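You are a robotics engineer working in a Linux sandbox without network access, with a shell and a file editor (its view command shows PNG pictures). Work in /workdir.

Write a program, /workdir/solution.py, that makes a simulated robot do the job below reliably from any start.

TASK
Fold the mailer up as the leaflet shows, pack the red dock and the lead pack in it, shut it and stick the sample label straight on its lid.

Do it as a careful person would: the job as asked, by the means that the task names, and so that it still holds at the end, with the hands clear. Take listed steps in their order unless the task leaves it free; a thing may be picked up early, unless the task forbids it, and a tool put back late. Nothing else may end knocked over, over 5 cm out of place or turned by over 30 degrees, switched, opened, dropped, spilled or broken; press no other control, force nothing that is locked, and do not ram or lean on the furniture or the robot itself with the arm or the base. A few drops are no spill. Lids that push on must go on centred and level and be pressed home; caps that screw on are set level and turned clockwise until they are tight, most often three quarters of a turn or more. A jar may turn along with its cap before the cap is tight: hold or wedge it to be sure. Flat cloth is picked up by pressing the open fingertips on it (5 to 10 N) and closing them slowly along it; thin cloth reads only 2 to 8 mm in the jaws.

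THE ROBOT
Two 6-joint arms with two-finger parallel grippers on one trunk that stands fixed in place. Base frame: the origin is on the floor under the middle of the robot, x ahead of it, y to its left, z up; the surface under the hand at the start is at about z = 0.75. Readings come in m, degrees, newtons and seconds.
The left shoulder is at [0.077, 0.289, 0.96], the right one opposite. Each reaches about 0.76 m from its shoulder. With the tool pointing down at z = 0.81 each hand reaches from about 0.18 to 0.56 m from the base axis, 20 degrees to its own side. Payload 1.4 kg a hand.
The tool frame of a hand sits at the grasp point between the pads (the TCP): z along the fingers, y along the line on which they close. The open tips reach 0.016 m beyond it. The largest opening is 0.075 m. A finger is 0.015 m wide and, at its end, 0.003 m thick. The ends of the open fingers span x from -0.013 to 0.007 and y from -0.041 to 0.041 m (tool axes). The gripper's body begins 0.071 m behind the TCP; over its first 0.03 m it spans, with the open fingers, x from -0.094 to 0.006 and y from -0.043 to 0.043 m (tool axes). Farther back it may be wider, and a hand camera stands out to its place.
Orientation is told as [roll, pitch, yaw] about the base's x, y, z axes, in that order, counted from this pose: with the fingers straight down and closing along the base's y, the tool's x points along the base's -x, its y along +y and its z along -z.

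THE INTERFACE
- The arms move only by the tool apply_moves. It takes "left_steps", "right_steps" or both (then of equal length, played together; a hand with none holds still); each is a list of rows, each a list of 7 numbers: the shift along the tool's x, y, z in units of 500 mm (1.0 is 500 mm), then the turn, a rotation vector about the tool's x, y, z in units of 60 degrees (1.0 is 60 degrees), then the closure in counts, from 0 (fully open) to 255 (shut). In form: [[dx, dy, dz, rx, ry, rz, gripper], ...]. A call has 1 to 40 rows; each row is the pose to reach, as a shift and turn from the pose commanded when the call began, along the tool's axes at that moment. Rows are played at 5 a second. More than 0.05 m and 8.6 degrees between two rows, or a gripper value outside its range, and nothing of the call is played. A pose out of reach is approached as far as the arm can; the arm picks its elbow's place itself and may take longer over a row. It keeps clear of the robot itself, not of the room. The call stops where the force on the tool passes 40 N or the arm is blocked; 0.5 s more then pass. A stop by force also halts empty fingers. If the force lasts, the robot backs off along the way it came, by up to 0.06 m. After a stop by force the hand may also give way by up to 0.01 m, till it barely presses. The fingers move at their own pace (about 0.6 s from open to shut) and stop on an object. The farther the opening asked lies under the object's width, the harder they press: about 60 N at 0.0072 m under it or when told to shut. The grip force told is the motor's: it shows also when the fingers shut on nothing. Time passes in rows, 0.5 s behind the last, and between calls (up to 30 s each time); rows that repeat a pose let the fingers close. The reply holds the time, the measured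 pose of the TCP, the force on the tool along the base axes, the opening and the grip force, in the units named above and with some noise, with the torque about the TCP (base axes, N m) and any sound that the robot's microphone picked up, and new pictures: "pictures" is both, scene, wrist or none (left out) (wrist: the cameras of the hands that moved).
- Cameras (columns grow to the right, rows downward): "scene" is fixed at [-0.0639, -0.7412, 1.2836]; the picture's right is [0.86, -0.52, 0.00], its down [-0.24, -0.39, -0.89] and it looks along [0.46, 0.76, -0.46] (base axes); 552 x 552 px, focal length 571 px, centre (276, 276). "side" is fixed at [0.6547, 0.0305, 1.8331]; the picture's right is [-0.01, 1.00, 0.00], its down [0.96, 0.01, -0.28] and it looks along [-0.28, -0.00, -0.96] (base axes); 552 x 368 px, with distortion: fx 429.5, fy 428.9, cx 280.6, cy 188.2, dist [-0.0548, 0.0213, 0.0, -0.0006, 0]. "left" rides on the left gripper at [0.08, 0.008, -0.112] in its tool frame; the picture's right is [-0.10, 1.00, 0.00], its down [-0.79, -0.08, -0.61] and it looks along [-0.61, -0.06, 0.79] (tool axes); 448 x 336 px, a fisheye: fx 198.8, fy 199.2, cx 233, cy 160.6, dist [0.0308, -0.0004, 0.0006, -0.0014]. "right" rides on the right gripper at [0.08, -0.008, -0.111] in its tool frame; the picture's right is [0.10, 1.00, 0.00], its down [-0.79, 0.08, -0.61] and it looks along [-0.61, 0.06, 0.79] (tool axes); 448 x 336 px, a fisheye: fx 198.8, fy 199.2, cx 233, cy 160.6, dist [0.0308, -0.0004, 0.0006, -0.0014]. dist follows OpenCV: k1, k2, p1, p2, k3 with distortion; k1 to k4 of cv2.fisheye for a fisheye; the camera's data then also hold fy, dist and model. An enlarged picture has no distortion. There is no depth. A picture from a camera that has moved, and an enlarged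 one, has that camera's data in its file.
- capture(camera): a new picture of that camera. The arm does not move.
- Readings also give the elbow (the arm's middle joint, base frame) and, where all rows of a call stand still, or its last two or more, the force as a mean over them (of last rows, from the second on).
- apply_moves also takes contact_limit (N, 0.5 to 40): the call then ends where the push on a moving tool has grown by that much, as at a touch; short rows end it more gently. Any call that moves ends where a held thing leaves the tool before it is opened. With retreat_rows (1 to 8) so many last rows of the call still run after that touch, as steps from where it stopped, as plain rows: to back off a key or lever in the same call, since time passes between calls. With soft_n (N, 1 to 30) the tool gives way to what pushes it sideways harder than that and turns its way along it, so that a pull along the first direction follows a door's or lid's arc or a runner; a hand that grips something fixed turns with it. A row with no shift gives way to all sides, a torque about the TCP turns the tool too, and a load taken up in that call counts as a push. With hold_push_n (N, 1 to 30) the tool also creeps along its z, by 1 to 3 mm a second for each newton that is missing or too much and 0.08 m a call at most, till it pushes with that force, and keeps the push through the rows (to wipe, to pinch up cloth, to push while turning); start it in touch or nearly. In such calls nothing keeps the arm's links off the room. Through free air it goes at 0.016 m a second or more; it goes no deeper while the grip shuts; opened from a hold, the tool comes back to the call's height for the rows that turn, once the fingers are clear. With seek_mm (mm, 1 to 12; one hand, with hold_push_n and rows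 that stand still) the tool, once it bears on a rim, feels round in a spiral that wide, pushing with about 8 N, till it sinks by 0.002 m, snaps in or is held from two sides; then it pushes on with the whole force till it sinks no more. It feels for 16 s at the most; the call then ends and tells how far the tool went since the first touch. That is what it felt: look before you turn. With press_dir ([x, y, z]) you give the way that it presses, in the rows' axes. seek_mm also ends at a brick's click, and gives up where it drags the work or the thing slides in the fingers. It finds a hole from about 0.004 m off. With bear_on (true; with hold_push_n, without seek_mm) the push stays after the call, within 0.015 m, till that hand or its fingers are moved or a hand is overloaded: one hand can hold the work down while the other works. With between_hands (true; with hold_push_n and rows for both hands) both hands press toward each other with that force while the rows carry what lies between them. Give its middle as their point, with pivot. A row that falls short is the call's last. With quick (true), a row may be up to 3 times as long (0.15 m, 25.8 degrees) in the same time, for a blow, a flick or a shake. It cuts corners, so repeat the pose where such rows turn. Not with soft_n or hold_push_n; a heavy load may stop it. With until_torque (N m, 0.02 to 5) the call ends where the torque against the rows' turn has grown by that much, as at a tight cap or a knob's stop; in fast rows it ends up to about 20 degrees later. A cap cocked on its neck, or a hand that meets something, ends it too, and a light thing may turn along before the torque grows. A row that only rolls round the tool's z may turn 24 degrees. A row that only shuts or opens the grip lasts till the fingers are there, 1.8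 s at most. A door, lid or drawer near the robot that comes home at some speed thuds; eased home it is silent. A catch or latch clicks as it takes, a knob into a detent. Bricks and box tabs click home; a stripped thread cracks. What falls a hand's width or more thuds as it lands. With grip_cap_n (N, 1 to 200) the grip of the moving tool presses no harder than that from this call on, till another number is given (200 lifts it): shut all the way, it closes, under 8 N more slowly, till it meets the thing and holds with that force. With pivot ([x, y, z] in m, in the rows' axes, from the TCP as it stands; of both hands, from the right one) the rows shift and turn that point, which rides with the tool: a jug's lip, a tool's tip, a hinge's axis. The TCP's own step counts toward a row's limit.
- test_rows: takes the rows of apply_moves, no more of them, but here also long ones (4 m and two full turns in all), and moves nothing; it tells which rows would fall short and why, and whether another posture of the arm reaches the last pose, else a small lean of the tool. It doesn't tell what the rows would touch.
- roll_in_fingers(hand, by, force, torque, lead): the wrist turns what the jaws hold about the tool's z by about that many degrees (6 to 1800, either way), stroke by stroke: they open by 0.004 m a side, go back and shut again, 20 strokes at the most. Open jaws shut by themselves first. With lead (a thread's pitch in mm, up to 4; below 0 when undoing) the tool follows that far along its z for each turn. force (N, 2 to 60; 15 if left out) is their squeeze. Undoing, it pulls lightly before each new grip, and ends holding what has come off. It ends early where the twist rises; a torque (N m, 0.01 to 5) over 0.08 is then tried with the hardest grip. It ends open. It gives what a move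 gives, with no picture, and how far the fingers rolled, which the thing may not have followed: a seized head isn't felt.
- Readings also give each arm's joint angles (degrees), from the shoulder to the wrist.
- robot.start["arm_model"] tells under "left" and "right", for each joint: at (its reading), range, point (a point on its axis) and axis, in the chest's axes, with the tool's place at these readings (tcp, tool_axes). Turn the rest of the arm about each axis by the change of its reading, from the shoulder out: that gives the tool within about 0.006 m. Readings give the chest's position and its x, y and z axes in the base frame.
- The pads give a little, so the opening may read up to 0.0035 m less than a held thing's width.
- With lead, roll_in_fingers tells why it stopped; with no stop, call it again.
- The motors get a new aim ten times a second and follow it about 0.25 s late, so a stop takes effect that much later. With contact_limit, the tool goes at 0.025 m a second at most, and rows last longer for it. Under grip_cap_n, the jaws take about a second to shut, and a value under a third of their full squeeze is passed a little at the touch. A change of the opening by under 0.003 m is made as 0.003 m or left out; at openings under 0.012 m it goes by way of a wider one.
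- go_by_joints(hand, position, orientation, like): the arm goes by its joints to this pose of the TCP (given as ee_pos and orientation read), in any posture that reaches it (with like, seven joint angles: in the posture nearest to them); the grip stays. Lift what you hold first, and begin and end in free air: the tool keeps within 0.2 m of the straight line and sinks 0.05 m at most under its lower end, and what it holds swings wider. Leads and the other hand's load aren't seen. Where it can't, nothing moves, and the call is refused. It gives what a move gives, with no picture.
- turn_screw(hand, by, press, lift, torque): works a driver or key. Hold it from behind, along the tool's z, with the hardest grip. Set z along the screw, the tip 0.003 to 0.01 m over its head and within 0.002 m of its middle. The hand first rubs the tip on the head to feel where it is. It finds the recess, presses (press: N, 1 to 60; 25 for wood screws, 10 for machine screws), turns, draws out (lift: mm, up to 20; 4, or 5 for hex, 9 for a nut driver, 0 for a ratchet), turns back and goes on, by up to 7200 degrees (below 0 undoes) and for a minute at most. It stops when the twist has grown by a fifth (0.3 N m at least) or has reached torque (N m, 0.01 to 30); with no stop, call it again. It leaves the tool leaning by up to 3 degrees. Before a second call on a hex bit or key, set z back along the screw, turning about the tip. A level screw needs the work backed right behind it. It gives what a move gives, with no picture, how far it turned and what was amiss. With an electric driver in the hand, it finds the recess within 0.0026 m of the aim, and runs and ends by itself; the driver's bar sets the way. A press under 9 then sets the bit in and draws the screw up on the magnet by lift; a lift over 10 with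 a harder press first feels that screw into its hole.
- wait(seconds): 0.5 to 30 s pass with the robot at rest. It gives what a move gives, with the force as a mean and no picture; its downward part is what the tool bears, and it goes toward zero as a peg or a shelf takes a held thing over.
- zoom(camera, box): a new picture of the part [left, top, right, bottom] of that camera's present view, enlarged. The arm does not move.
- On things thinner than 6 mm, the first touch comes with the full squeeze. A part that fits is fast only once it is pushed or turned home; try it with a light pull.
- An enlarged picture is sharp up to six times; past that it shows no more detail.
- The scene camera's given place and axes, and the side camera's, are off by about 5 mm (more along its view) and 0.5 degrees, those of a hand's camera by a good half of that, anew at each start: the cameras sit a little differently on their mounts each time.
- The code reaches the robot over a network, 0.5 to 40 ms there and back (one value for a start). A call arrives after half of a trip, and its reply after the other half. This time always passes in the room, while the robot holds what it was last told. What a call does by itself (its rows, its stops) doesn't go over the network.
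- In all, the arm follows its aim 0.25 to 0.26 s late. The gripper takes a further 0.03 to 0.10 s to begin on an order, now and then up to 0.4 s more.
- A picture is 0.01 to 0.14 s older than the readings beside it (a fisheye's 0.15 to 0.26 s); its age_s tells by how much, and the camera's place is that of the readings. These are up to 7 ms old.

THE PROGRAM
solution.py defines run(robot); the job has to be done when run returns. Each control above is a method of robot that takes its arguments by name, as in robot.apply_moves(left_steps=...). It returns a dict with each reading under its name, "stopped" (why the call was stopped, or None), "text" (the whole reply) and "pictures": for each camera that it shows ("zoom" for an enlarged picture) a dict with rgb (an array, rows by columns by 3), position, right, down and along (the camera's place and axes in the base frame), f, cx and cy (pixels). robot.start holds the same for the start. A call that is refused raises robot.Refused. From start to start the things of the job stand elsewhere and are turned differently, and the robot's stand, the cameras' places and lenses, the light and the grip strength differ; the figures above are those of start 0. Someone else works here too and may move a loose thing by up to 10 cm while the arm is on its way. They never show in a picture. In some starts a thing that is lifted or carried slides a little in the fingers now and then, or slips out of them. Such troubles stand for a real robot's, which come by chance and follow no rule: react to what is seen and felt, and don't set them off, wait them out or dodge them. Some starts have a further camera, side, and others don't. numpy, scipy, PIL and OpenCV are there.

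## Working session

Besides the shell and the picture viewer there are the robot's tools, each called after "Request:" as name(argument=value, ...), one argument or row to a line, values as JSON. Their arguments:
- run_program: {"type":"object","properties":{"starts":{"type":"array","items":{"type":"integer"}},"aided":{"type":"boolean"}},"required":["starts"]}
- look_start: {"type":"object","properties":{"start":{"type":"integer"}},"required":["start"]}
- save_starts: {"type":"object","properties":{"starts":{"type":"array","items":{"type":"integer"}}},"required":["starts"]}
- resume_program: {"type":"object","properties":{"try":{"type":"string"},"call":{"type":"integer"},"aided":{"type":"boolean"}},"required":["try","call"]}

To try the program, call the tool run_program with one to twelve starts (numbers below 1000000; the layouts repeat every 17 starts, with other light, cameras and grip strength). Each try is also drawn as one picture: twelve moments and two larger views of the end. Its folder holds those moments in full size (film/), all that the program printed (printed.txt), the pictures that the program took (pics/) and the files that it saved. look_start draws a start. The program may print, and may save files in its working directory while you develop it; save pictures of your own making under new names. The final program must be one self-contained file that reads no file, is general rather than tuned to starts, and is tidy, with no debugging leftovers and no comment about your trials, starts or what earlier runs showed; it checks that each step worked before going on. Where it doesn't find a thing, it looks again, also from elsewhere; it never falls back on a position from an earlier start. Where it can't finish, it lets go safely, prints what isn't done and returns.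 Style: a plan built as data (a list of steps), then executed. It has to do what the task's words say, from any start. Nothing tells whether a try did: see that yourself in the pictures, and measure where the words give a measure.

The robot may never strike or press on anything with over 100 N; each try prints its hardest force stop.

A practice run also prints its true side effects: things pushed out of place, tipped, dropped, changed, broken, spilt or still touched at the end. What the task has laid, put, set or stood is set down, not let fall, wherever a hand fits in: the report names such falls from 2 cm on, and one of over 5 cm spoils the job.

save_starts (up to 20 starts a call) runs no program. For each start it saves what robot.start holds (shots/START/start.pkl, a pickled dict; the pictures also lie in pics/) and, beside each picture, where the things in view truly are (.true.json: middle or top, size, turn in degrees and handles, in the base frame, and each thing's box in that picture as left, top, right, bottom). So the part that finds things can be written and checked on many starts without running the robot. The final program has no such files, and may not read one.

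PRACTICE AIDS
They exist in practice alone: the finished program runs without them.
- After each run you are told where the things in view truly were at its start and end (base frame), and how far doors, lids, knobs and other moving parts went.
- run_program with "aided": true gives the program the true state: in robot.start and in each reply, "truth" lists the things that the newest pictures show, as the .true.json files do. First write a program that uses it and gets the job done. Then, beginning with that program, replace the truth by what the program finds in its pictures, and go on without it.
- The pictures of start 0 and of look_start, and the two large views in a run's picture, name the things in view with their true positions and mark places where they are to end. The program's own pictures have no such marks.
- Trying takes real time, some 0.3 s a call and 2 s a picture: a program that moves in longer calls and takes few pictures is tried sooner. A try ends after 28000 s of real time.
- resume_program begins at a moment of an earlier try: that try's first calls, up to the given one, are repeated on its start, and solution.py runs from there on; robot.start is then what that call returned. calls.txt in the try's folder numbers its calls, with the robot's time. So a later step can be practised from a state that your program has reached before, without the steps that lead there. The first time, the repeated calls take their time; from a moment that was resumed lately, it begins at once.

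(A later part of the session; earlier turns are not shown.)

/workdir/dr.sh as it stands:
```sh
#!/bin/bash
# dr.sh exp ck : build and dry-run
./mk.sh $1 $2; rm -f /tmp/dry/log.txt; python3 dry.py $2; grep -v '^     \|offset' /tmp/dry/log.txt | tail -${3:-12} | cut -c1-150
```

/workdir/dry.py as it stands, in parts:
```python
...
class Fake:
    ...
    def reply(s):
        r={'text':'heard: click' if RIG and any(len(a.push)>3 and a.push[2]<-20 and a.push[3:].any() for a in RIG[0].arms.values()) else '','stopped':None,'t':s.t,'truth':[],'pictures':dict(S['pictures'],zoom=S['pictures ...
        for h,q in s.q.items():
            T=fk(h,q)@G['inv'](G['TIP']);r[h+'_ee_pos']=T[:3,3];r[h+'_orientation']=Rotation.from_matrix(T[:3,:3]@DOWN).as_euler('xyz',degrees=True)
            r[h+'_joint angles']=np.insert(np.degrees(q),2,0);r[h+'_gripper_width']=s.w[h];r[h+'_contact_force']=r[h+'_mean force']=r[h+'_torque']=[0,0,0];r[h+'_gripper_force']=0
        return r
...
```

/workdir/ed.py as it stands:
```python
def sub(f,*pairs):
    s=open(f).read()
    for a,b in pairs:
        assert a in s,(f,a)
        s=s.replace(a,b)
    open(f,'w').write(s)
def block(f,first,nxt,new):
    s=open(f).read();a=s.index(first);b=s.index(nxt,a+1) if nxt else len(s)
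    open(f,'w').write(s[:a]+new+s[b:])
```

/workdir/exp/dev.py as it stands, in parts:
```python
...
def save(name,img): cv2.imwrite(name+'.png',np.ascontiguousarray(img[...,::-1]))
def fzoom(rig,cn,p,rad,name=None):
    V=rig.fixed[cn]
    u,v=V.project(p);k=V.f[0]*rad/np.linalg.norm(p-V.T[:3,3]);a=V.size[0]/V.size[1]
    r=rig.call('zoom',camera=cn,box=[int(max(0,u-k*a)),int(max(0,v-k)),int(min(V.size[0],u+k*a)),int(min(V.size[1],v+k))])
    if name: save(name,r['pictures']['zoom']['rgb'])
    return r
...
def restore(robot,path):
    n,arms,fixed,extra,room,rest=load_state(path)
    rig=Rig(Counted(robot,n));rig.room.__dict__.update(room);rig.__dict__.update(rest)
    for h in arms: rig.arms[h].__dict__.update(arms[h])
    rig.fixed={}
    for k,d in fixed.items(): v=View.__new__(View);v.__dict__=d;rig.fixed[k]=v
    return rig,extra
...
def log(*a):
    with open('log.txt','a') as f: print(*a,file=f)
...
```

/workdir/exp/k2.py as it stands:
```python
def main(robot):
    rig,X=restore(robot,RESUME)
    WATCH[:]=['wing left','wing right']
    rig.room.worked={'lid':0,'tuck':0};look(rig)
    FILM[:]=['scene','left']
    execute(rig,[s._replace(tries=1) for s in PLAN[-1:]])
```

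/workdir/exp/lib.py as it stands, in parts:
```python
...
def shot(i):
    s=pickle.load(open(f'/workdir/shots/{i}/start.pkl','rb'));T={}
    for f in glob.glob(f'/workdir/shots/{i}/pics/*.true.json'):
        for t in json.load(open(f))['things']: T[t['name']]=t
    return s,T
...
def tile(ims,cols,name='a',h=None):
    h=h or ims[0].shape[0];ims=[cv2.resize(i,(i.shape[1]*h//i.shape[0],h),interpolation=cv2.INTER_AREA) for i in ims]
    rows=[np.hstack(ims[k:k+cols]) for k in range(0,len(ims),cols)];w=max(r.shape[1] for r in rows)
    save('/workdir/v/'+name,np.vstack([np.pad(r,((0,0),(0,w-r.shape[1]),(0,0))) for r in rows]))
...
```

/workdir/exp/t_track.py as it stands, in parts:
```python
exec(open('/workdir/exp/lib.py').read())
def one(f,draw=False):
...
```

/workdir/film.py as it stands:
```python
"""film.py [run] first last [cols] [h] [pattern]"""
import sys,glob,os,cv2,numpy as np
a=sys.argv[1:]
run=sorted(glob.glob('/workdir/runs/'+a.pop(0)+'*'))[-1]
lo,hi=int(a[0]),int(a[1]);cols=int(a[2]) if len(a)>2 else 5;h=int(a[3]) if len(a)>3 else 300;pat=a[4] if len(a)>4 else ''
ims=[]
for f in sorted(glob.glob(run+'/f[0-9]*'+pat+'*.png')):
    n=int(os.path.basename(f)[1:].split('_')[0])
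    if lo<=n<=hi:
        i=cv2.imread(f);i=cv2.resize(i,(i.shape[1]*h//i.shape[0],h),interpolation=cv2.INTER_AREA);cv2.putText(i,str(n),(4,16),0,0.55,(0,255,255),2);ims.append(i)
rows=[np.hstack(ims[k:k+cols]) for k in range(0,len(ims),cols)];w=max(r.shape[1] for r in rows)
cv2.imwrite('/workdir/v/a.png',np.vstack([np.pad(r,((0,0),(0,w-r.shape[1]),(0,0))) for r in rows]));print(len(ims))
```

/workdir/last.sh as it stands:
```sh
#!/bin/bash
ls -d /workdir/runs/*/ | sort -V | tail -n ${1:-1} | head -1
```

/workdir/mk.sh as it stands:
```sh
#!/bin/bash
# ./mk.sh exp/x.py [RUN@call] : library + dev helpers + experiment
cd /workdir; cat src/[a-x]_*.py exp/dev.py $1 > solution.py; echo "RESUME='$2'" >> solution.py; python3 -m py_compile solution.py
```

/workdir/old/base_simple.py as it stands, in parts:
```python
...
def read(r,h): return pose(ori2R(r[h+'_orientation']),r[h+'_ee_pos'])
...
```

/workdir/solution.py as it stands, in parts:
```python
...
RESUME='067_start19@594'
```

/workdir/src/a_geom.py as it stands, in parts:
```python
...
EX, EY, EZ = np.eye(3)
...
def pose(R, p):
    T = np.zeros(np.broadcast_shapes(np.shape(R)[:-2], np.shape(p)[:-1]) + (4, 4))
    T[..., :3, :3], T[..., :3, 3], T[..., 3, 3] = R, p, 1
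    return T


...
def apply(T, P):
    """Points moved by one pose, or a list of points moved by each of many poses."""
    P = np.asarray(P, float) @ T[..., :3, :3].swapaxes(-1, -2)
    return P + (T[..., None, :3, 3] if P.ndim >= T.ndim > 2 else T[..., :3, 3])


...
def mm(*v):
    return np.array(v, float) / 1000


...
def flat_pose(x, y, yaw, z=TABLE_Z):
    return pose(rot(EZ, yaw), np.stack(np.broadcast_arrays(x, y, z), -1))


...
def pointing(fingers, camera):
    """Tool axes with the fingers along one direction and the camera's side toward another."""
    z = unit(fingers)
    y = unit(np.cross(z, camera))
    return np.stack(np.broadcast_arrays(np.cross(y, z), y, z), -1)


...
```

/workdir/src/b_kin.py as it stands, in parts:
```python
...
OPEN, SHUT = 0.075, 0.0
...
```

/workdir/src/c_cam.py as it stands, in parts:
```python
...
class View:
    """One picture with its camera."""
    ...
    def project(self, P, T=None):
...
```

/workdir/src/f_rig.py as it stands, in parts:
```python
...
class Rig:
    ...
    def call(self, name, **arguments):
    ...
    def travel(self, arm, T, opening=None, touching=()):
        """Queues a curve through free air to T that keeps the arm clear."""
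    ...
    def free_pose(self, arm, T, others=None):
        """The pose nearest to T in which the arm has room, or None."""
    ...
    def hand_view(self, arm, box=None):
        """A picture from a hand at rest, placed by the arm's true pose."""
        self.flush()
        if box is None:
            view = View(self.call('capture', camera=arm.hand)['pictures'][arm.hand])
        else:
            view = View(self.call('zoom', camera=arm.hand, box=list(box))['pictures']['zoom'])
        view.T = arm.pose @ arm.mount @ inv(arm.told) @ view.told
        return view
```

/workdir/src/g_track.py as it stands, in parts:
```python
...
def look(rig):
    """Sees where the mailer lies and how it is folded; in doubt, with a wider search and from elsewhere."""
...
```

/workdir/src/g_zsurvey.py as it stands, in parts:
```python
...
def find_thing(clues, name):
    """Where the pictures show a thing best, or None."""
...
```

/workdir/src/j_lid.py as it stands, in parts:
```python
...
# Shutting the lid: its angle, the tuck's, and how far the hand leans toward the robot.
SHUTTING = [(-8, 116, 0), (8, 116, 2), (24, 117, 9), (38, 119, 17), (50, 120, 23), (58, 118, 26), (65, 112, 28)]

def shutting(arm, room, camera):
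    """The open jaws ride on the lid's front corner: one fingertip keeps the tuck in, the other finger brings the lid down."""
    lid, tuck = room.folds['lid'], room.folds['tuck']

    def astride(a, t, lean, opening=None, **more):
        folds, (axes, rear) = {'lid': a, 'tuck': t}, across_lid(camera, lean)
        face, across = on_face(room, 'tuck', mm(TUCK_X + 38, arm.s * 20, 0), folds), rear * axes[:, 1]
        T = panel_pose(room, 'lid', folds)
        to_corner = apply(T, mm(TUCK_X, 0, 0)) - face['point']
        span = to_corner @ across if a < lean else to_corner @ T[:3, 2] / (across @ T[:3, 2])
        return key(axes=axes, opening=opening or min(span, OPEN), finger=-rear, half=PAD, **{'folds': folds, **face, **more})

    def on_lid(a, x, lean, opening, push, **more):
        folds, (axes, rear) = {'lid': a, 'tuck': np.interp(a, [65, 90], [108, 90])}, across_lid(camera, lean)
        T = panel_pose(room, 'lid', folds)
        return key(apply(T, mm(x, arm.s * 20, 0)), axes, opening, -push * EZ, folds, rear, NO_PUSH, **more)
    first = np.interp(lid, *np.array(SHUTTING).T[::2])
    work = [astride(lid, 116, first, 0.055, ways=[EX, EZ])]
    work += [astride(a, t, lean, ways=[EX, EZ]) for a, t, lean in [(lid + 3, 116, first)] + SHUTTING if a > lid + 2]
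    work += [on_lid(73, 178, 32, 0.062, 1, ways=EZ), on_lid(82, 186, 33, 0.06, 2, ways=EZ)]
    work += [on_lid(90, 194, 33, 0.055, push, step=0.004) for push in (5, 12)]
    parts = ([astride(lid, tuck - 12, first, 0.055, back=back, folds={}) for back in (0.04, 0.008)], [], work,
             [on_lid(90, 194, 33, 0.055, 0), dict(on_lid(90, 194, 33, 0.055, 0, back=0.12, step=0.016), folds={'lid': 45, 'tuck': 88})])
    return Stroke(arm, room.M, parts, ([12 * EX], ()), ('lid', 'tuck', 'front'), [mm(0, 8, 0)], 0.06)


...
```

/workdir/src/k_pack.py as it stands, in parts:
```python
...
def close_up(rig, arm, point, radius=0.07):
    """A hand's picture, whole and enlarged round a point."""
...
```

Request:
resume_program(
  try="067_start19",
  call=594,
  aided=true,
)

```text
start 19: the program ran to its end; ended at 931 s after 46 calls; force stops 0; side effects: none; picture: runs/068_start19/film.png
truly, at the start (base frame, m): mailer middle [0.443, -0.196, 0.751], turned -73.0 degrees; red dock middle [0.367, -0.479, 0.778], turned 34.0 degrees; mailer inside top [0.447, -0.195, 0.752], turned -73.0 degrees; lead pack middle [0.319, -0.399, 0.764], turned 28.0 degrees; sample label middle [0.545, 0.19, 0.825], turned -109.0 degrees; mailer left front ear middle [0.336, -0.124, 0.751], turned to -0.0 degrees (shut 90.0, open 0.0); mailer left inner wall middle [0.391, -0.023, 0.751], turned to -0.0 degrees (shut 90.0, open 0.0); mailer left wall top middle [0.401, -0.055, 0.751], turned to -0.0 degrees (shut 90.0, open 0.0); sample tray middle [0.344, -0.44, 0.756], turned 31.0 degrees; mailer right front ear middle [0.395, -0.316, 0.751], turned to -0.0 degrees (shut 90.0, open 0.0); mailer front wall middle [0.364, -0.22, 0.751], turned to 0.0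 degrees (shut 90.0, open 0.0); mailer left outer wall middle [0.411, -0.088, 0.751], turned to -0.0 degrees (shut 90.0, open 0.0); mailer right outer wall middle [0.476, -0.305, 0.751], turned to -0.0 degrees (shut 90.0, open 0.0); mailer left back ear middle [0.492, -0.076, 0.751], turned to 0.0 degrees (shut 90.0, open 0.0); mailer right wall top middle [0.486, -0.337, 0.751], turned to -0.0 degrees (shut 90.0, open 0.0); mailer right inner wall middle [0.496, -0.369, 0.751], turned to -0.0 degrees (shut 90.0, open 0.0)
truly, at the end (base frame, m): mailer middle [0.339, -0.031, 0.751], turned -52.0 degrees; red dock middle [0.336, -0.001, 0.776], turned 128.0 degrees; mailer inside top [0.343, -0.029, 0.752], turned -52.0 degrees; lead pack middle [0.354, -0.05, 0.762], turned 121.0 degrees; sample label middle [0.545, 0.19, 0.825], turned -109.0 degrees; mailer right lid wing middle [0.393, -0.083, 0.854], turned to 89.1 degrees (shut 90.0, open 0.0); mailer right wall top middle [0.387, -0.094, 0.815], turned to 90.9 degrees (shut 90.0, open 0.0); mailer left lid wing middle [0.304, 0.033, 0.854], turned to 88.8 degrees (shut 90.0, open 0.0); mailer right outer wall middle [0.389, -0.096, 0.783], turned to 89.6 degrees (shut 90.0, open 0.0); mailer right front ear middle [0.364, -0.111, 0.781], turned to 89.4 degrees (shut 90.0, open 0.0); mailer right inner wall middle [0.386, -0.092, 0.784], turned to 88.5 degrees (shut 90.0, open 0.0); mailer tuck flap middle [0.33, -0.039, 0.901], turned to 84.0 degrees (shut 90.0, open 0.0); mailer left wall top middle [0.291, 0.031, 0.815], turned to 95.0 degrees (shut 90.0, open 0.0); mailer lid middle [0.366, -0.011, 0.862], turned to 20.6 degrees (shut 90.0, open 0.0); mailer left outer wall middle [0.29, 0.033, 0.783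], turned to 89.6 degrees (shut 90.0, open 0.0); mailer left inner wall middle [0.293, 0.029, 0.783], turned to 84.3 degrees (shut 90.0, open 0.0)
truly, parts that move: mailer left front ear turns from 90 (shut) to 0 (open) degrees: -0 at the start, -0 to -0 on the way, -0 at the end; mailer left inner wall turns from 90 (shut) to 0 (open) degrees: -0 at the start, -0 to 89.1 on the way, 84.3 at the end; mailer left wall top turns from 90 (shut) to 0 (open) degrees: -0 at the start, -0 to 96.5 on the way, 95 at the end; mailer right front ear turns from 90 (shut) to 0 (open) degrees: -0 at the start, -0 to 89.5 on the way, 89.4 at the end; mailer front wall turns from 90 (shut) to 0 (open) degrees: 0 at the start, 0 to 90 on the way, 89.5 at the end; mailer left outer wall turns from 90 (shut) to 0 (open) degrees: -0 at the start, -0 to 90.4 on the way, 89.6 at the end; mailer right outer wall turns from 90 (shut) to 0 (open) degrees: -0 at the start, -0 to 89.6 on the way, 89.6 at the end; mailer left back ear turns from 90 (shut) to 0 (open) degrees: 0 at the start, 0 to 0 on the way, 0 at the end
```

```bash
cd /workdir; cat $(./last.sh)/log.txt | cut -c1-170 | head -50; python3 film.py 068 560 700 6 250 scene
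```

```text
== @599 t896 q0.75/1 back=90 BEL=90 BER=90 front=90 FEL=90 FER=90 IL=90(84) IR=90 lid=8 OL=90 OR=90 TL=90(95) TR=90 tuck=82 WL=88 WR=92(89) M 380 3 -2
## shut the lid
   plan right 0.04 [ 1.4 -0.1]
   near 0.59 [-0.   0.7  4.4] [-1.8  0.4  0.1]
     2 @604 [ 4.  3. -3.] [0. 0.] 11/113 [8, 116] 88/89 w 55 55
     3 @607 [-2.  4.  6.] [ 0.7 -1.1] 14/129 [11, 116] 88/89 w 36 36
     4 @610 [0. 2. 0.] [0.  0.7] 26/122 [24, 117] 88/89 w 36 36
     5 @613 [ 2.  1. -3.] [0.1 0.7] 42/118 [38, 119] 88/89 w 36 37
     6 @616 [-1. -0. -3.] [ 1.  -0.6] 53/122 [50, 120] 88/89 w 38 38
     7 @619 [-2. -1. -3.] [ 1.3 -1.5] 61/121 [58, 118] 88/89 w 41 41
     8 @622 [-1. -0. -0.] [ 1.6 -2.4] 71/113 [65, 112] 89/89 w 46 45
     9 @625 [-12.   3. -14.] [-2.1] 60/113 [73, 102] 89/89 w 61 62
     10 @628 [-17.   2. -19.] [-5.] 59/120 [82, 96] 89/89 w 60 60
== @640 t931 q0.68/5 back=90 BEL=90 BER=90 front=90 FEL=90 FER=90 IL=90(84) IR=90 lid=21 OL=90 OR=90 TL=90(95) TR=90 tuck=84 WL=90 WR=90 M 341 -30 38
Traceback (most recent call last):
  File "solution.py", line 2297, in run
    try: main(robot)
  File "solution.py", line 2316, in main
    execute(rig,[s._replace(tries=1) for s in PLAN[-1:]])
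  File "solution.py", line 2173, in execute
    raise Trouble('could not ' + step.name)
<run_path>.Trouble: could not shut the lid

9
```

View /workdir/v/a.png

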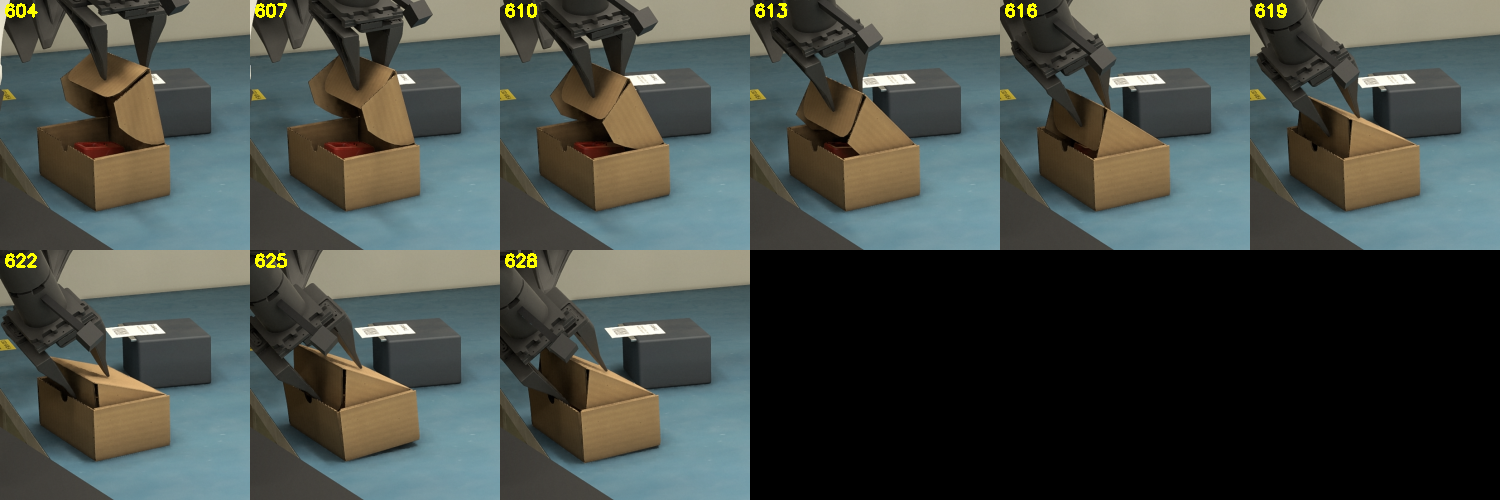

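```bash
cd /workdir && python3 - <<'E'
from ed import *
sub('src/j_lid.py',("(58, 118, 26), (65, 112, 28)]","(59, 118, 26)]"),("TUCK_X + 38","TUCK_X + 36"),
("""    work += [on_lid(73, 178, 32, 0.062, 1, ways=EZ), on_lid(82, 186, 33, 0.06, 2, ways=EZ)]
    work += [on_lid(90, 194, 33, 0.055, push, step=0.004) for push in (5, 12)]""",
"""    work += [on_lid(64, 175, 18, 0.058, 1, step=0.003), on_lid(72, 178, 14, OPEN, 1.5, step=0.004), on_lid(82, 182, 14, OPEN, 2)]
    work += [on_lid(90, 186, 14, OPEN, push, step=0.004) for push in (5, 12, 20)]"""),
("[on_lid(90, 194, 33, 0.055, 0), dict(on_lid(90, 194, 33, 0.055, 0,","[on_lid(90, 186, 14, OPEN, 0), dict(on_lid(90, 186, 14, OPEN, 0,"))
sub('exp/k2.py',("    rig.room.worked={'lid':0,'tuck':0};look(rig)\n",""),("'scene','left'","'scene'"))
E
./dr.sh exp/k2.py 068_start19@599 3
```

```text
dry ok, t=25 
    raise Trouble('could not ' + step.name)
sol.Trouble: could not shut the lid
```

Request:
resume_program(
  try="068_start19",
  call=599,
  aided=true,
)

```text
start 19: the program ran to its end; ended at 929 s after 34 calls; force stops 0; side effects: none; picture: runs/069_start19/film.png
truly, at the start (base frame, m): mailer middle [0.443, -0.196, 0.751], turned -73.0 degrees; red dock middle [0.367, -0.479, 0.778], turned 34.0 degrees; mailer inside top [0.447, -0.195, 0.752], turned -73.0 degrees; lead pack middle [0.319, -0.399, 0.764], turned 28.0 degrees; sample label middle [0.545, 0.19, 0.825], turned -109.0 degrees; mailer left front ear middle [0.336, -0.124, 0.751], turned to -0.0 degrees (shut 90.0, open 0.0); mailer left inner wall middle [0.391, -0.023, 0.751], turned to -0.0 degrees (shut 90.0, open 0.0); mailer left wall top middle [0.401, -0.055, 0.751], turned to -0.0 degrees (shut 90.0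, open 0.0); sample tray middle [0.344, -0.44, 0.756], turned 31.0 degrees; mailer right front ear middle [0.395, -0.316, 0.751], turned to -0.0 degrees (shut 90.0, open 0.0); mailer front wall middle [0.364, -0.22, 0.751], turned to 0.0 degrees (shut 90.0, open 0.0); mailer left outer wall middle [0.411, -0.088, 0.751], turned to -0.0 degrees (shut 90.0, open 0.0); mailer right outer wall middle [0.476, -0.305, 0.751], turned to -0.0 degrees (shut 90.0, open 0.0); mailer left back ear middle [0.492, -0.076, 0.751], turned to 0.0 degrees (shut 90.0, open 0.0); mailer right wall top middle [0.486, -0.337, 0.751], turned to -0.0 degrees (shut 90.0, open 0.0); mailer right inner wall middle [0.496, -0.369, 0.751], turned to -0.0 degrees (shut 90.0, open 0.0)
truly, at the end (base frame, m): mailer middle [0.372, -0.004, 0.751], turned -97.0 degrees; red dock middle [0.385, 0.021, 0.776], turned 85.0 degrees; mailer inside top [0.376, -0.005, 0.752], turned -97.0 degrees; lead pack middle [0.376, -0.03, 0.762], turned 82.0 degrees; sample label middle [0.545, 0.19, 0.825], turned -109.0 degrees; mailer right wall top middle [0.362, -0.082, 0.815], turned to 90.9 degrees (shut 90.0, open 0.0); mailer left wall top middle [0.382, 0.074, 0.815], turned to 95.0 degrees (shut 90.0, open 0.0); mailer right lid wing middle [0.363, -0.076, 0.79], turned to 89.1 degrees (shut 90.0, open 0.0); mailer right outer wall middle [0.362, -0.084, 0.783], turned to 89.6 degrees (shut 90.0, open 0.0); mailer right inner wall middle [0.363, -0.079, 0.784], turned to 88.5 degrees (shut 90.0, open 0.0); mailer left lid wing middle [0.382, 0.068, 0.79], turned to 89.1 degrees (shut 90.0, open 0.0); mailer left outer wall middle [0.383, 0.076, 0.783], turned to 89.6 degrees (shut 90.0, open 0.0);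 mailer left inner wall middle [0.382, 0.071, 0.783], turned to 84.3 degrees (shut 90.0, open 0.0); mailer lid middle [0.372, -0.004, 0.814], turned to 90.0 degrees (shut 90.0, open 0.0); mailer tuck flap middle [0.323, 0.002, 0.784], turned to 89.6 degrees (shut 90.0, open 0.0); mailer front wall middle [0.321, 0.003, 0.783], turned to 89.4 degrees (shut 90.0, open 0.0)
truly, parts that move: mailer left front ear turns from 90 (shut) to 0 (open) degrees: -0 at the start, -0 to -0 on the way, -0 at the end; mailer left inner wall turns from 90 (shut) to 0 (open) degrees: -0 at the start, -0 to 84.3 on the way, 84.3 at the end; mailer left wall top turns from 90 (shut) to 0 (open) degrees: -0 at the start, -0 to 95 on the way, 95 at the end; mailer right front ear turns from 90 (shut) to 0 (open) degrees: -0 at the start, -0 to 89.5 on the way, 89.5 at the end; mailer front wall turns from 90 (shut) to 0 (open) degrees: 0 at the start, 0 to 90 on the way, 89.4 at the end; mailer left outer wall turns from 90 (shut) to 0 (open) degrees: -0 at the start, -0 to 89.6 on the way, 89.6 at the end; mailer right outer wall turns from 90 (shut) to 0 (open) degrees: -0 at the start, -0 to 89.6 on the way, 89.6 at the end; mailer left back ear turns from 90 (shut) to 0 (open) degrees: 0 at the start, 0 to 0 on the way, 0 at the end
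```

```bash
cd /workdir; cat $(./last.sh)/log.txt | cut -c1-170 | head -50; python3 film.py 069 609 700 5 260 scene
```

```text
## shut the lid
   plan right 0.05 [ 1.4 -0.2]
   near 0.45 [-0.7  1.   2.9] [-1.   0.2 -0.5]
     2 @604 [ 3.  4. -3.] [0. 0.] 10/112 [8, 116] 88/89 w 55 55
     3 @606 [1. 4. 6.] [ 0.6 -1. ] 14/125 [11, 116] 88/89 w 34 34
     4 @608 [-1.  3. -1.] [0.3 0.6] 24/121 [24, 117] 88/89 w 34 34
     5 @610 [ 2.  1. -2.] [0.3 0.5] 41/118 [38, 119] 88/89 w 34 35
     6 @612 [-2. -0. -2.] [ 1.  -0.5] 52/125 [50, 120] 88/89 w 35 36
     7 @614 [-2. -1. -4.] [ 1.  -0.9] 60/122 [59, 118] 88/89 w 38 39
     8 @616 [-4.  1. -1.] [] 64/107 [64, 108] 89/89 w 58 58
     9 @618 [-7.  1. -1.] [] 70/104 [72, 103] 89/89 w 75 75
     10 @620 [-2.  3.  0.] [] 85/94 [82, 96] 89/89 w 75 75
     11 @622 [-6.  3. -2.] [] 91/88 [90, 90] 89/89 w 75 75
     12 @624 [-6.  3. -1.] [] 91/88 [90, 90] 89/89 w 75 75
     13 @626 [-4.  5.  1.] [] 92/88 [90, 90] 89/89 w 75 75
== @633 t930 q0.64/1 back=90 BEL=90 BER=90 front=90 FEL=90 FER=90 IL=90(84) IR=90 lid=91 OL=90 OR=90 TL=90(95) TR=90 tuck=83(90) WL=76(89) WR=92(89) M 370 0 -8
9
```

View /workdir/v/a.png

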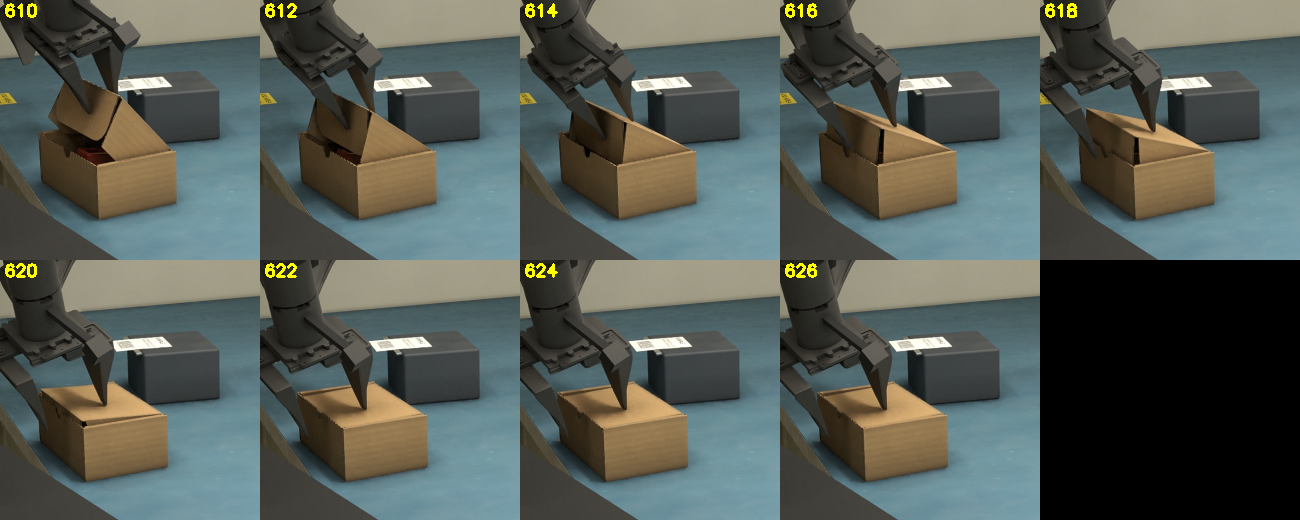

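```bash
cd /workdir; sed -i 's/for push in (5, 12, 20)\]/for push in (5, 12)]/' src/j_lid.py; ls runs/069_start19/film; ls v pics | head -60; grep -il "leaflet\|leaf" exp/*.py
```

```text
00_891s.png
01_891s.png
02_891s.png
03_891s.png
04_891s.png
05_891s.png
06_929s.png
07_929s.png
08_929s.png
09_929s.png
10_929s.png
11_929s.png
pics:

v:
a.png
b.png
b0.png
b1.png
b2.png
b3.png
b4.png
b5.png
cal.pkl
cal2.pkl
rect.png
```

View /workdir/runs/069_start19/film.png

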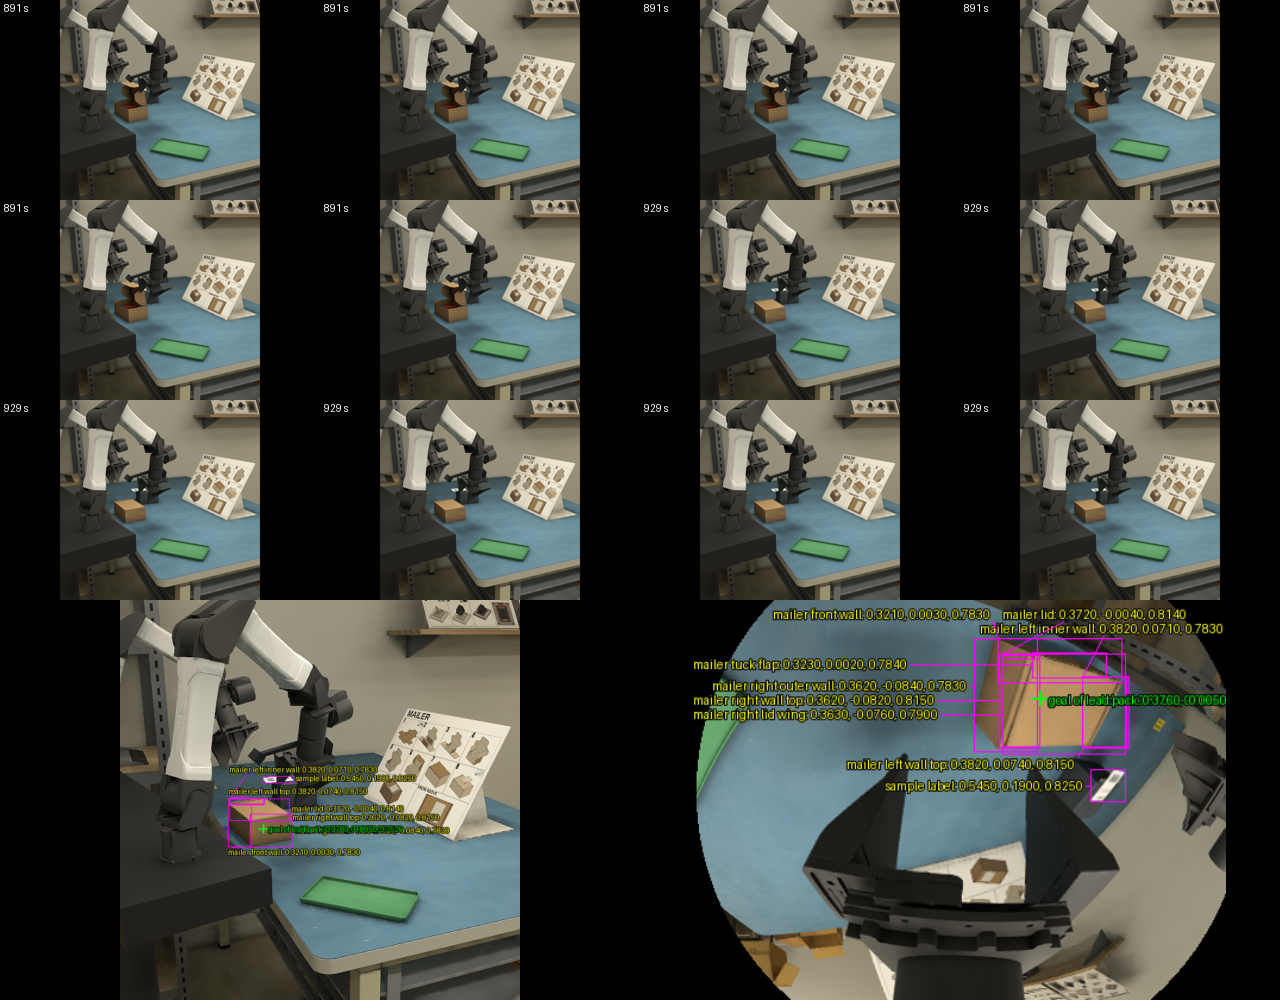

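```bash
cd /workdir && ls shots | tr '\n' ' ' && python3 - <<'E'
exec(open('/workdir/exp/lib.py').read())
ims=[]
for i in sorted(map(int,os.listdir('shots'))):
    s,T=shot(i);V=View(s['pictures']['scene']);m=T['mailer'];M=flat_pose(*m['centre'][:2],m['yaw']+90)
    u,v=V.project(apply(M,mm(380,0,100))).astype(int)
    im=np.pad(V.rgb,((200,200),(200,200),(0,0)))[v+200-110:v+200+110,u+200-120:u+200+120].copy();cv2.putText(im,str(i),(4,16),0,.5,(255,255,0),1);ims.append(im)
tile(ims,6,'a',250)
E
```

```text
0 1 10 1006 101 11 12 13 14 15 16 17 18 19 2 20 2007 202 21 22 3 30008 303 33 4 40009 404 5 50 500010 505 6 600011 7 700012 8 9 
```

View /workdir/v/a.png

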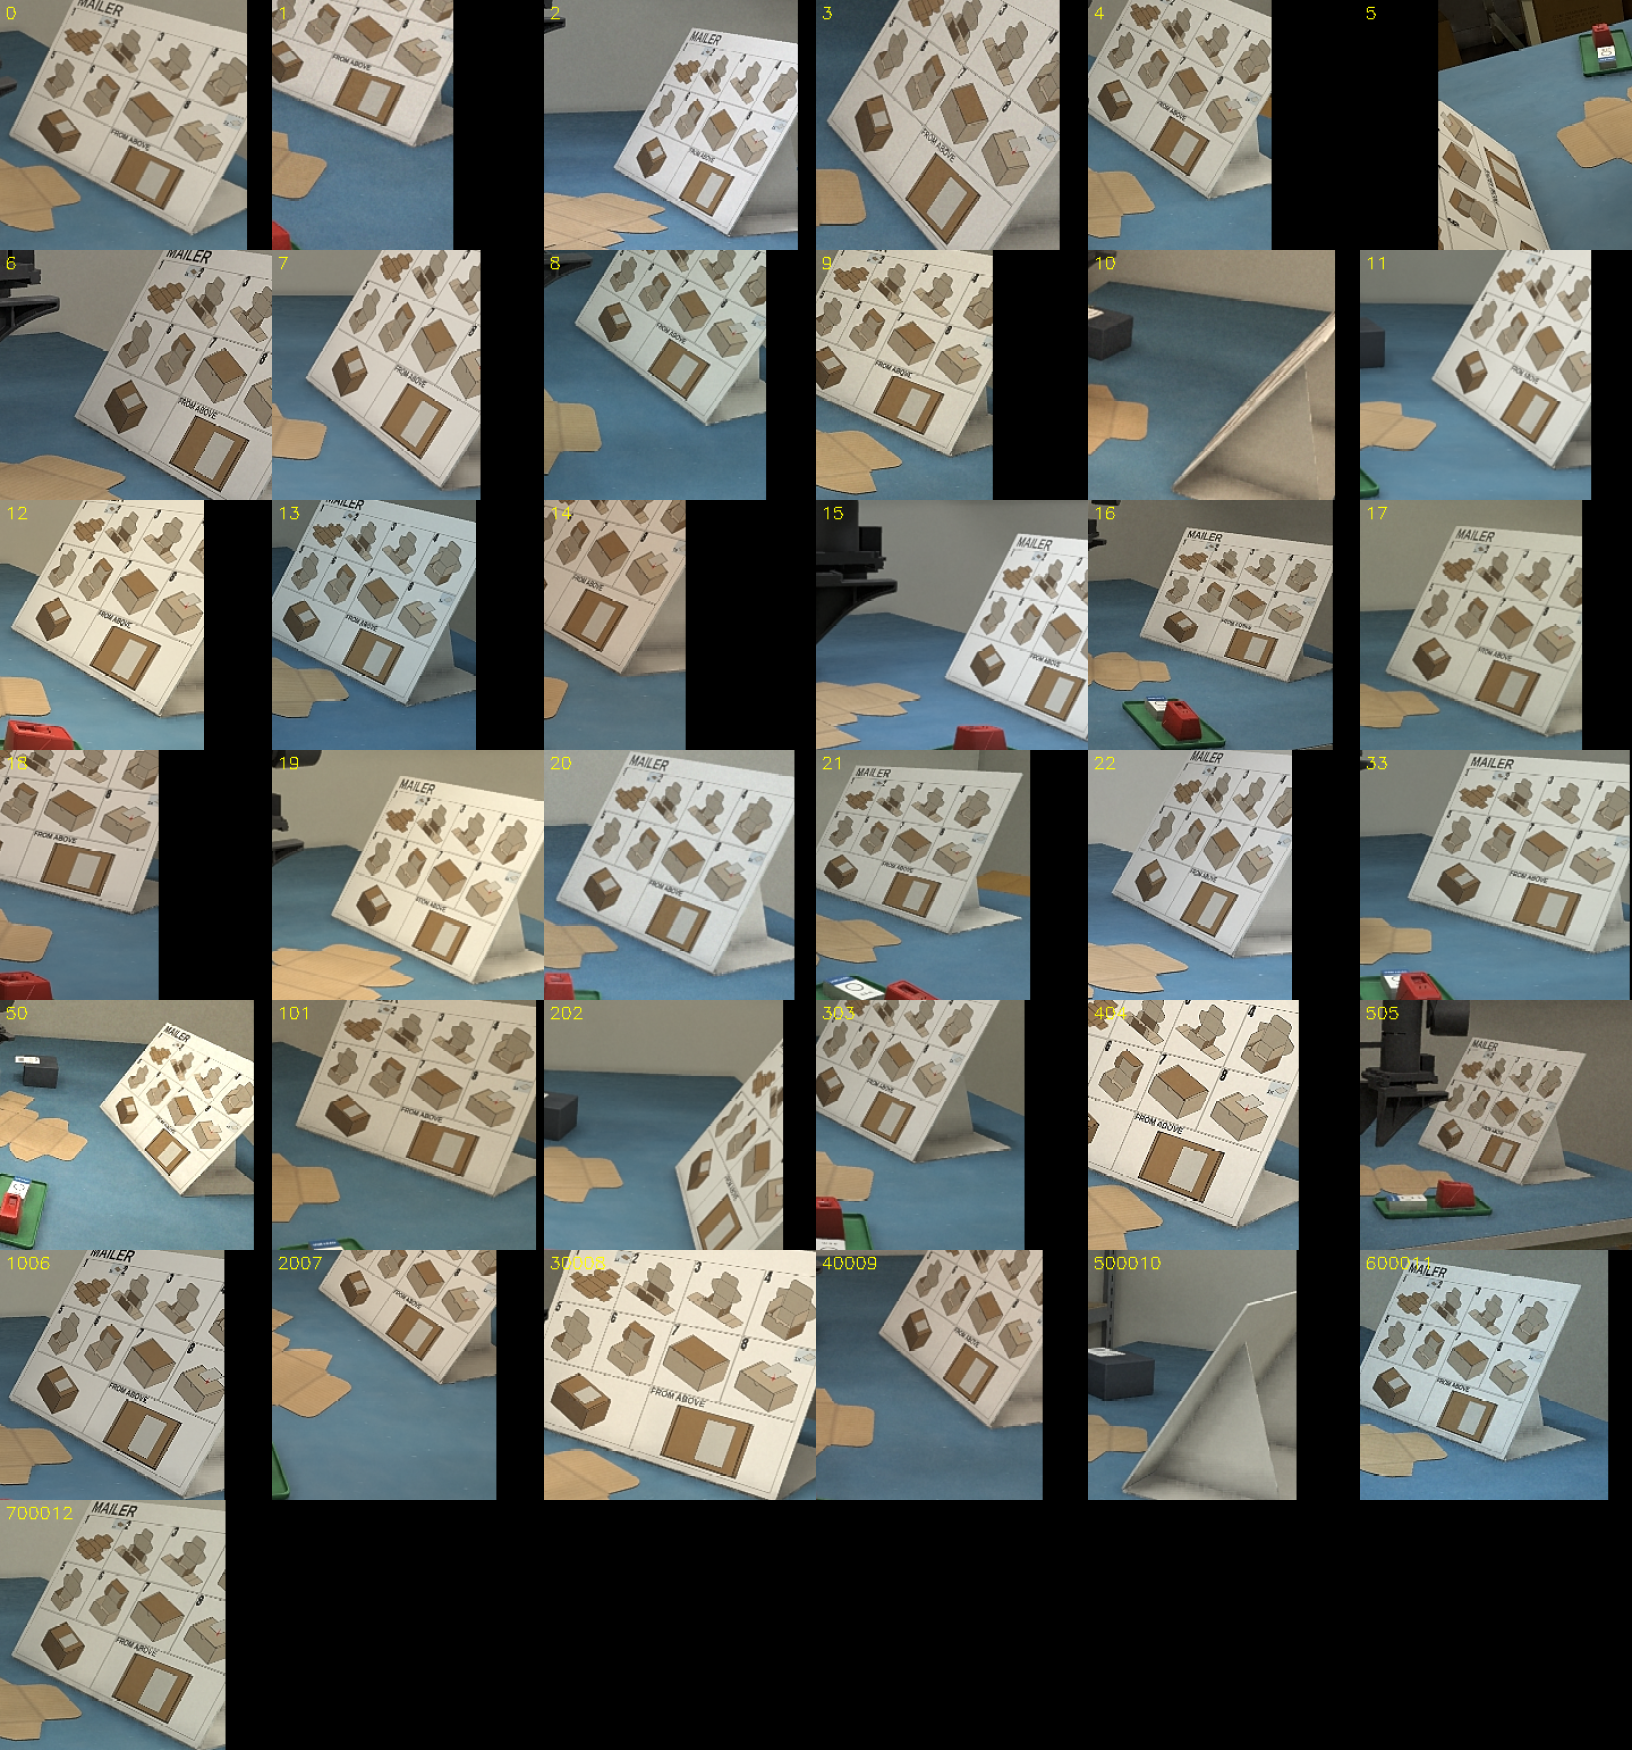

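```bash
cd /workdir && cat > exp/k3.py <<'E'
def main(robot):
    rig,X=restore(robot,RESUME)
    room=rig.room
    save('leaf',rig.call('zoom',camera='scene',box=[392,250,478,336])['pictures']['zoom']['rgb'])
    save('leaf8',rig.call('zoom',camera='scene',box=[440,220,526,306])['pictures']['zoom']['rgb'])
    L=room.places['label'];log(L,[t for t in rig.reply.get('truth',[]) if 'label' in t['name']])
    fzoom(rig,'scene',apply(L,mm(0,0,60)),0.08,'feed')
    a=rig.left
    T=rig.free_pose(a,L@pose(pointing([0.6,-0.6,-0.6],-EX),mm(-50,60,95)))
    rig.travel(a,T);cl=close_up(rig,a,apply(L,mm(0,0,75)),0.06)
    save('feed2',cl[1].view.rgb);log(find_thing(cl,'label'))
E
./mk.sh exp/k3.py 069_start19@633
```

```text
(no output)
```

Request:
resume_program(
  try="069_start19",
  call=633,
  aided=true,
)

```text
start 19: the program ran to its end; ended at 930 s after 3 calls; force stops 0; side effects: none; picture: runs/070_start19/film.png
truly, at the start (base frame, m): mailer middle [0.443, -0.196, 0.751], turned -73.0 degrees; red dock middle [0.367, -0.479, 0.778], turned 34.0 degrees; mailer inside top [0.447, -0.195, 0.752], turned -73.0 degrees; lead pack middle [0.319, -0.399, 0.764], turned 28.0 degrees; sample label middle [0.545, 0.19, 0.825], turned -109.0 degrees; mailer left front ear middle [0.336, -0.124, 0.751], turned to -0.0 degrees (shut 90.0, open 0.0); mailer left inner wall middle [0.391, -0.023, 0.751], turned to -0.0 degrees (shut 90.0, open 0.0); mailer left wall top middle [0.401, -0.055, 0.751], turned to -0.0 degrees (shut 90.0, open 0.0); sample tray middle [0.344, -0.44, 0.756], turned 31.0 degrees; mailer right front ear middle [0.395, -0.316, 0.751], turned to -0.0 degrees (shut 90.0, open 0.0); mailer front wall middle [0.364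, -0.22, 0.751], turned to 0.0 degrees (shut 90.0, open 0.0); mailer left outer wall middle [0.411, -0.088, 0.751], turned to -0.0 degrees (shut 90.0, open 0.0); mailer right outer wall middle [0.476, -0.305, 0.751], turned to -0.0 degrees (shut 90.0, open 0.0); mailer left back ear middle [0.492, -0.076, 0.751], turned to 0.0 degrees (shut 90.0, open 0.0); mailer right wall top middle [0.486, -0.337, 0.751], turned to -0.0 degrees (shut 90.0, open 0.0); mailer right inner wall middle [0.496, -0.369, 0.751], turned to -0.0 degrees (shut 90.0, open 0.0)
truly, at the end (base frame, m): mailer middle [0.372, -0.004, 0.751], turned -97.0 degrees; red dock middle [0.385, 0.021, 0.776], turned 85.0 degrees; mailer inside top [0.376, -0.005, 0.752], turned -97.0 degrees; lead pack middle [0.376, -0.03, 0.762], turned 82.0 degrees; sample label middle [0.545, 0.19, 0.825], turned -109.0 degrees; mailer right wall top middle [0.362, -0.082, 0.815], turned to 90.9 degrees (shut 90.0, open 0.0); mailer left wall top middle [0.382, 0.074, 0.815], turned to 95.0 degrees (shut 90.0, open 0.0); mailer right lid wing middle [0.363, -0.076, 0.79], turned to 89.1 degrees (shut 90.0, open 0.0); mailer right outer wall middle [0.362, -0.084, 0.783], turned to 89.6 degrees (shut 90.0, open 0.0); mailer right inner wall middle [0.363, -0.079, 0.784], turned to 88.5 degrees (shut 90.0, open 0.0); mailer left lid wing middle [0.382, 0.068, 0.79], turned to 89.1 degrees (shut 90.0, open 0.0); mailer left outer wall middle [0.383, 0.076, 0.783], turned to 89.6 degrees (shut 90.0, open 0.0); mailer left inner wall middle [0.382, 0.071, 0.783], turned to 84.3 degrees (shut 90.0, open 0.0); mailer lid middle [0.372, -0.004, 0.814], turned to 90.0 degrees (shut 90.0, open 0.0); mailer back wall middle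 [0.422, -0.01, 0.783], turned to 90.9 degrees (shut 90.0, open 0.0); mailer tuck flap middle [0.323, 0.002, 0.784], turned to 89.6 degrees (shut 90.0, open 0.0)
truly, parts that move: mailer left front ear turns from 90 (shut) to 0 (open) degrees: -0 at the start, -0 to -0 on the way, -0 at the end; mailer left inner wall turns from 90 (shut) to 0 (open) degrees: -0 at the start, -0 to 84.3 on the way, 84.3 at the end; mailer left wall top turns from 90 (shut) to 0 (open) degrees: -0 at the start, -0 to 95 on the way, 95 at the end; mailer right front ear turns from 90 (shut) to 0 (open) degrees: -0 at the start, -0 to -0 on the way, -0 at the end; mailer front wall turns from 90 (shut) to 0 (open) degrees: 0 at the start, 0 to 90 on the way, 89.4 at the end; mailer left outer wall turns from 90 (shut) to 0 (open) degrees: -0 at the start, -0 to 89.6 on the way, 89.6 at the end; mailer right outer wall turns from 90 (shut) to 0 (open) degrees: -0 at the start, -0 to 89.6 on the way, 89.6 at the end; mailer left back ear turns from 90 (shut) to 0 (open) degrees: 0 at the start, 0 to 0 on the way, 0 at the end
```

```bash
cd /workdir && R=$(./last.sh); cat $R/log.txt | cut -c1-600; python3 - <<E
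exec(open('/workdir/exp/lib.py').read())
tile([cv2.imread('$R/%s.png'%n)[...,::-1] for n in('leaf','leaf8','feed','feed2')],2,'a',552)
E
```

```text
[[-0.925 -0.379  0.     0.52 ]
 [ 0.379 -0.925  0.     0.197]
 [ 0.     0.     1.     0.75 ]
 [ 0.     0.     0.     1.   ]] [{'name': 'sample label', 'centre': [0.545, 0.19, 0.825], 'size': [0.06, 0.08, 0.0], 'yaw': -109.0, 'tilt': 0, 'foot_top_z': [0.824, 0.826]}]
:
  File "solution.py", line 2297, in run
    try: main(robot)
  File "solution.py", line 2320, in main
    rig.travel(a,T);cl=close_up(rig,a,apply(L,mm(0,0,75)),0.06)
  File "solution.py", line 702, in travel
    first, last, others = arm.aim, arm.solve(T), Sweep(self.other(arm).bodies())
  File "solution.py", line 578, in solve
    q = ik(self.hand, T)
  File "solution.py", line 171, in ik
    s, x, z = SIDE[hand], T[..., :3, 0], T[..., :3, 2]
TypeError: 'NoneType' object is not subscriptable
[ WARN:0@0.612] global loadsave.cpp:275 findDecoder imread_('/workdir/runs/070_start19//feed2.png'): can't open/read file: check file path/integrity
Traceback (most recent call last):
  File "<stdin>", line 2, in <module>
TypeError: 'NoneType' object is not subscriptable
```

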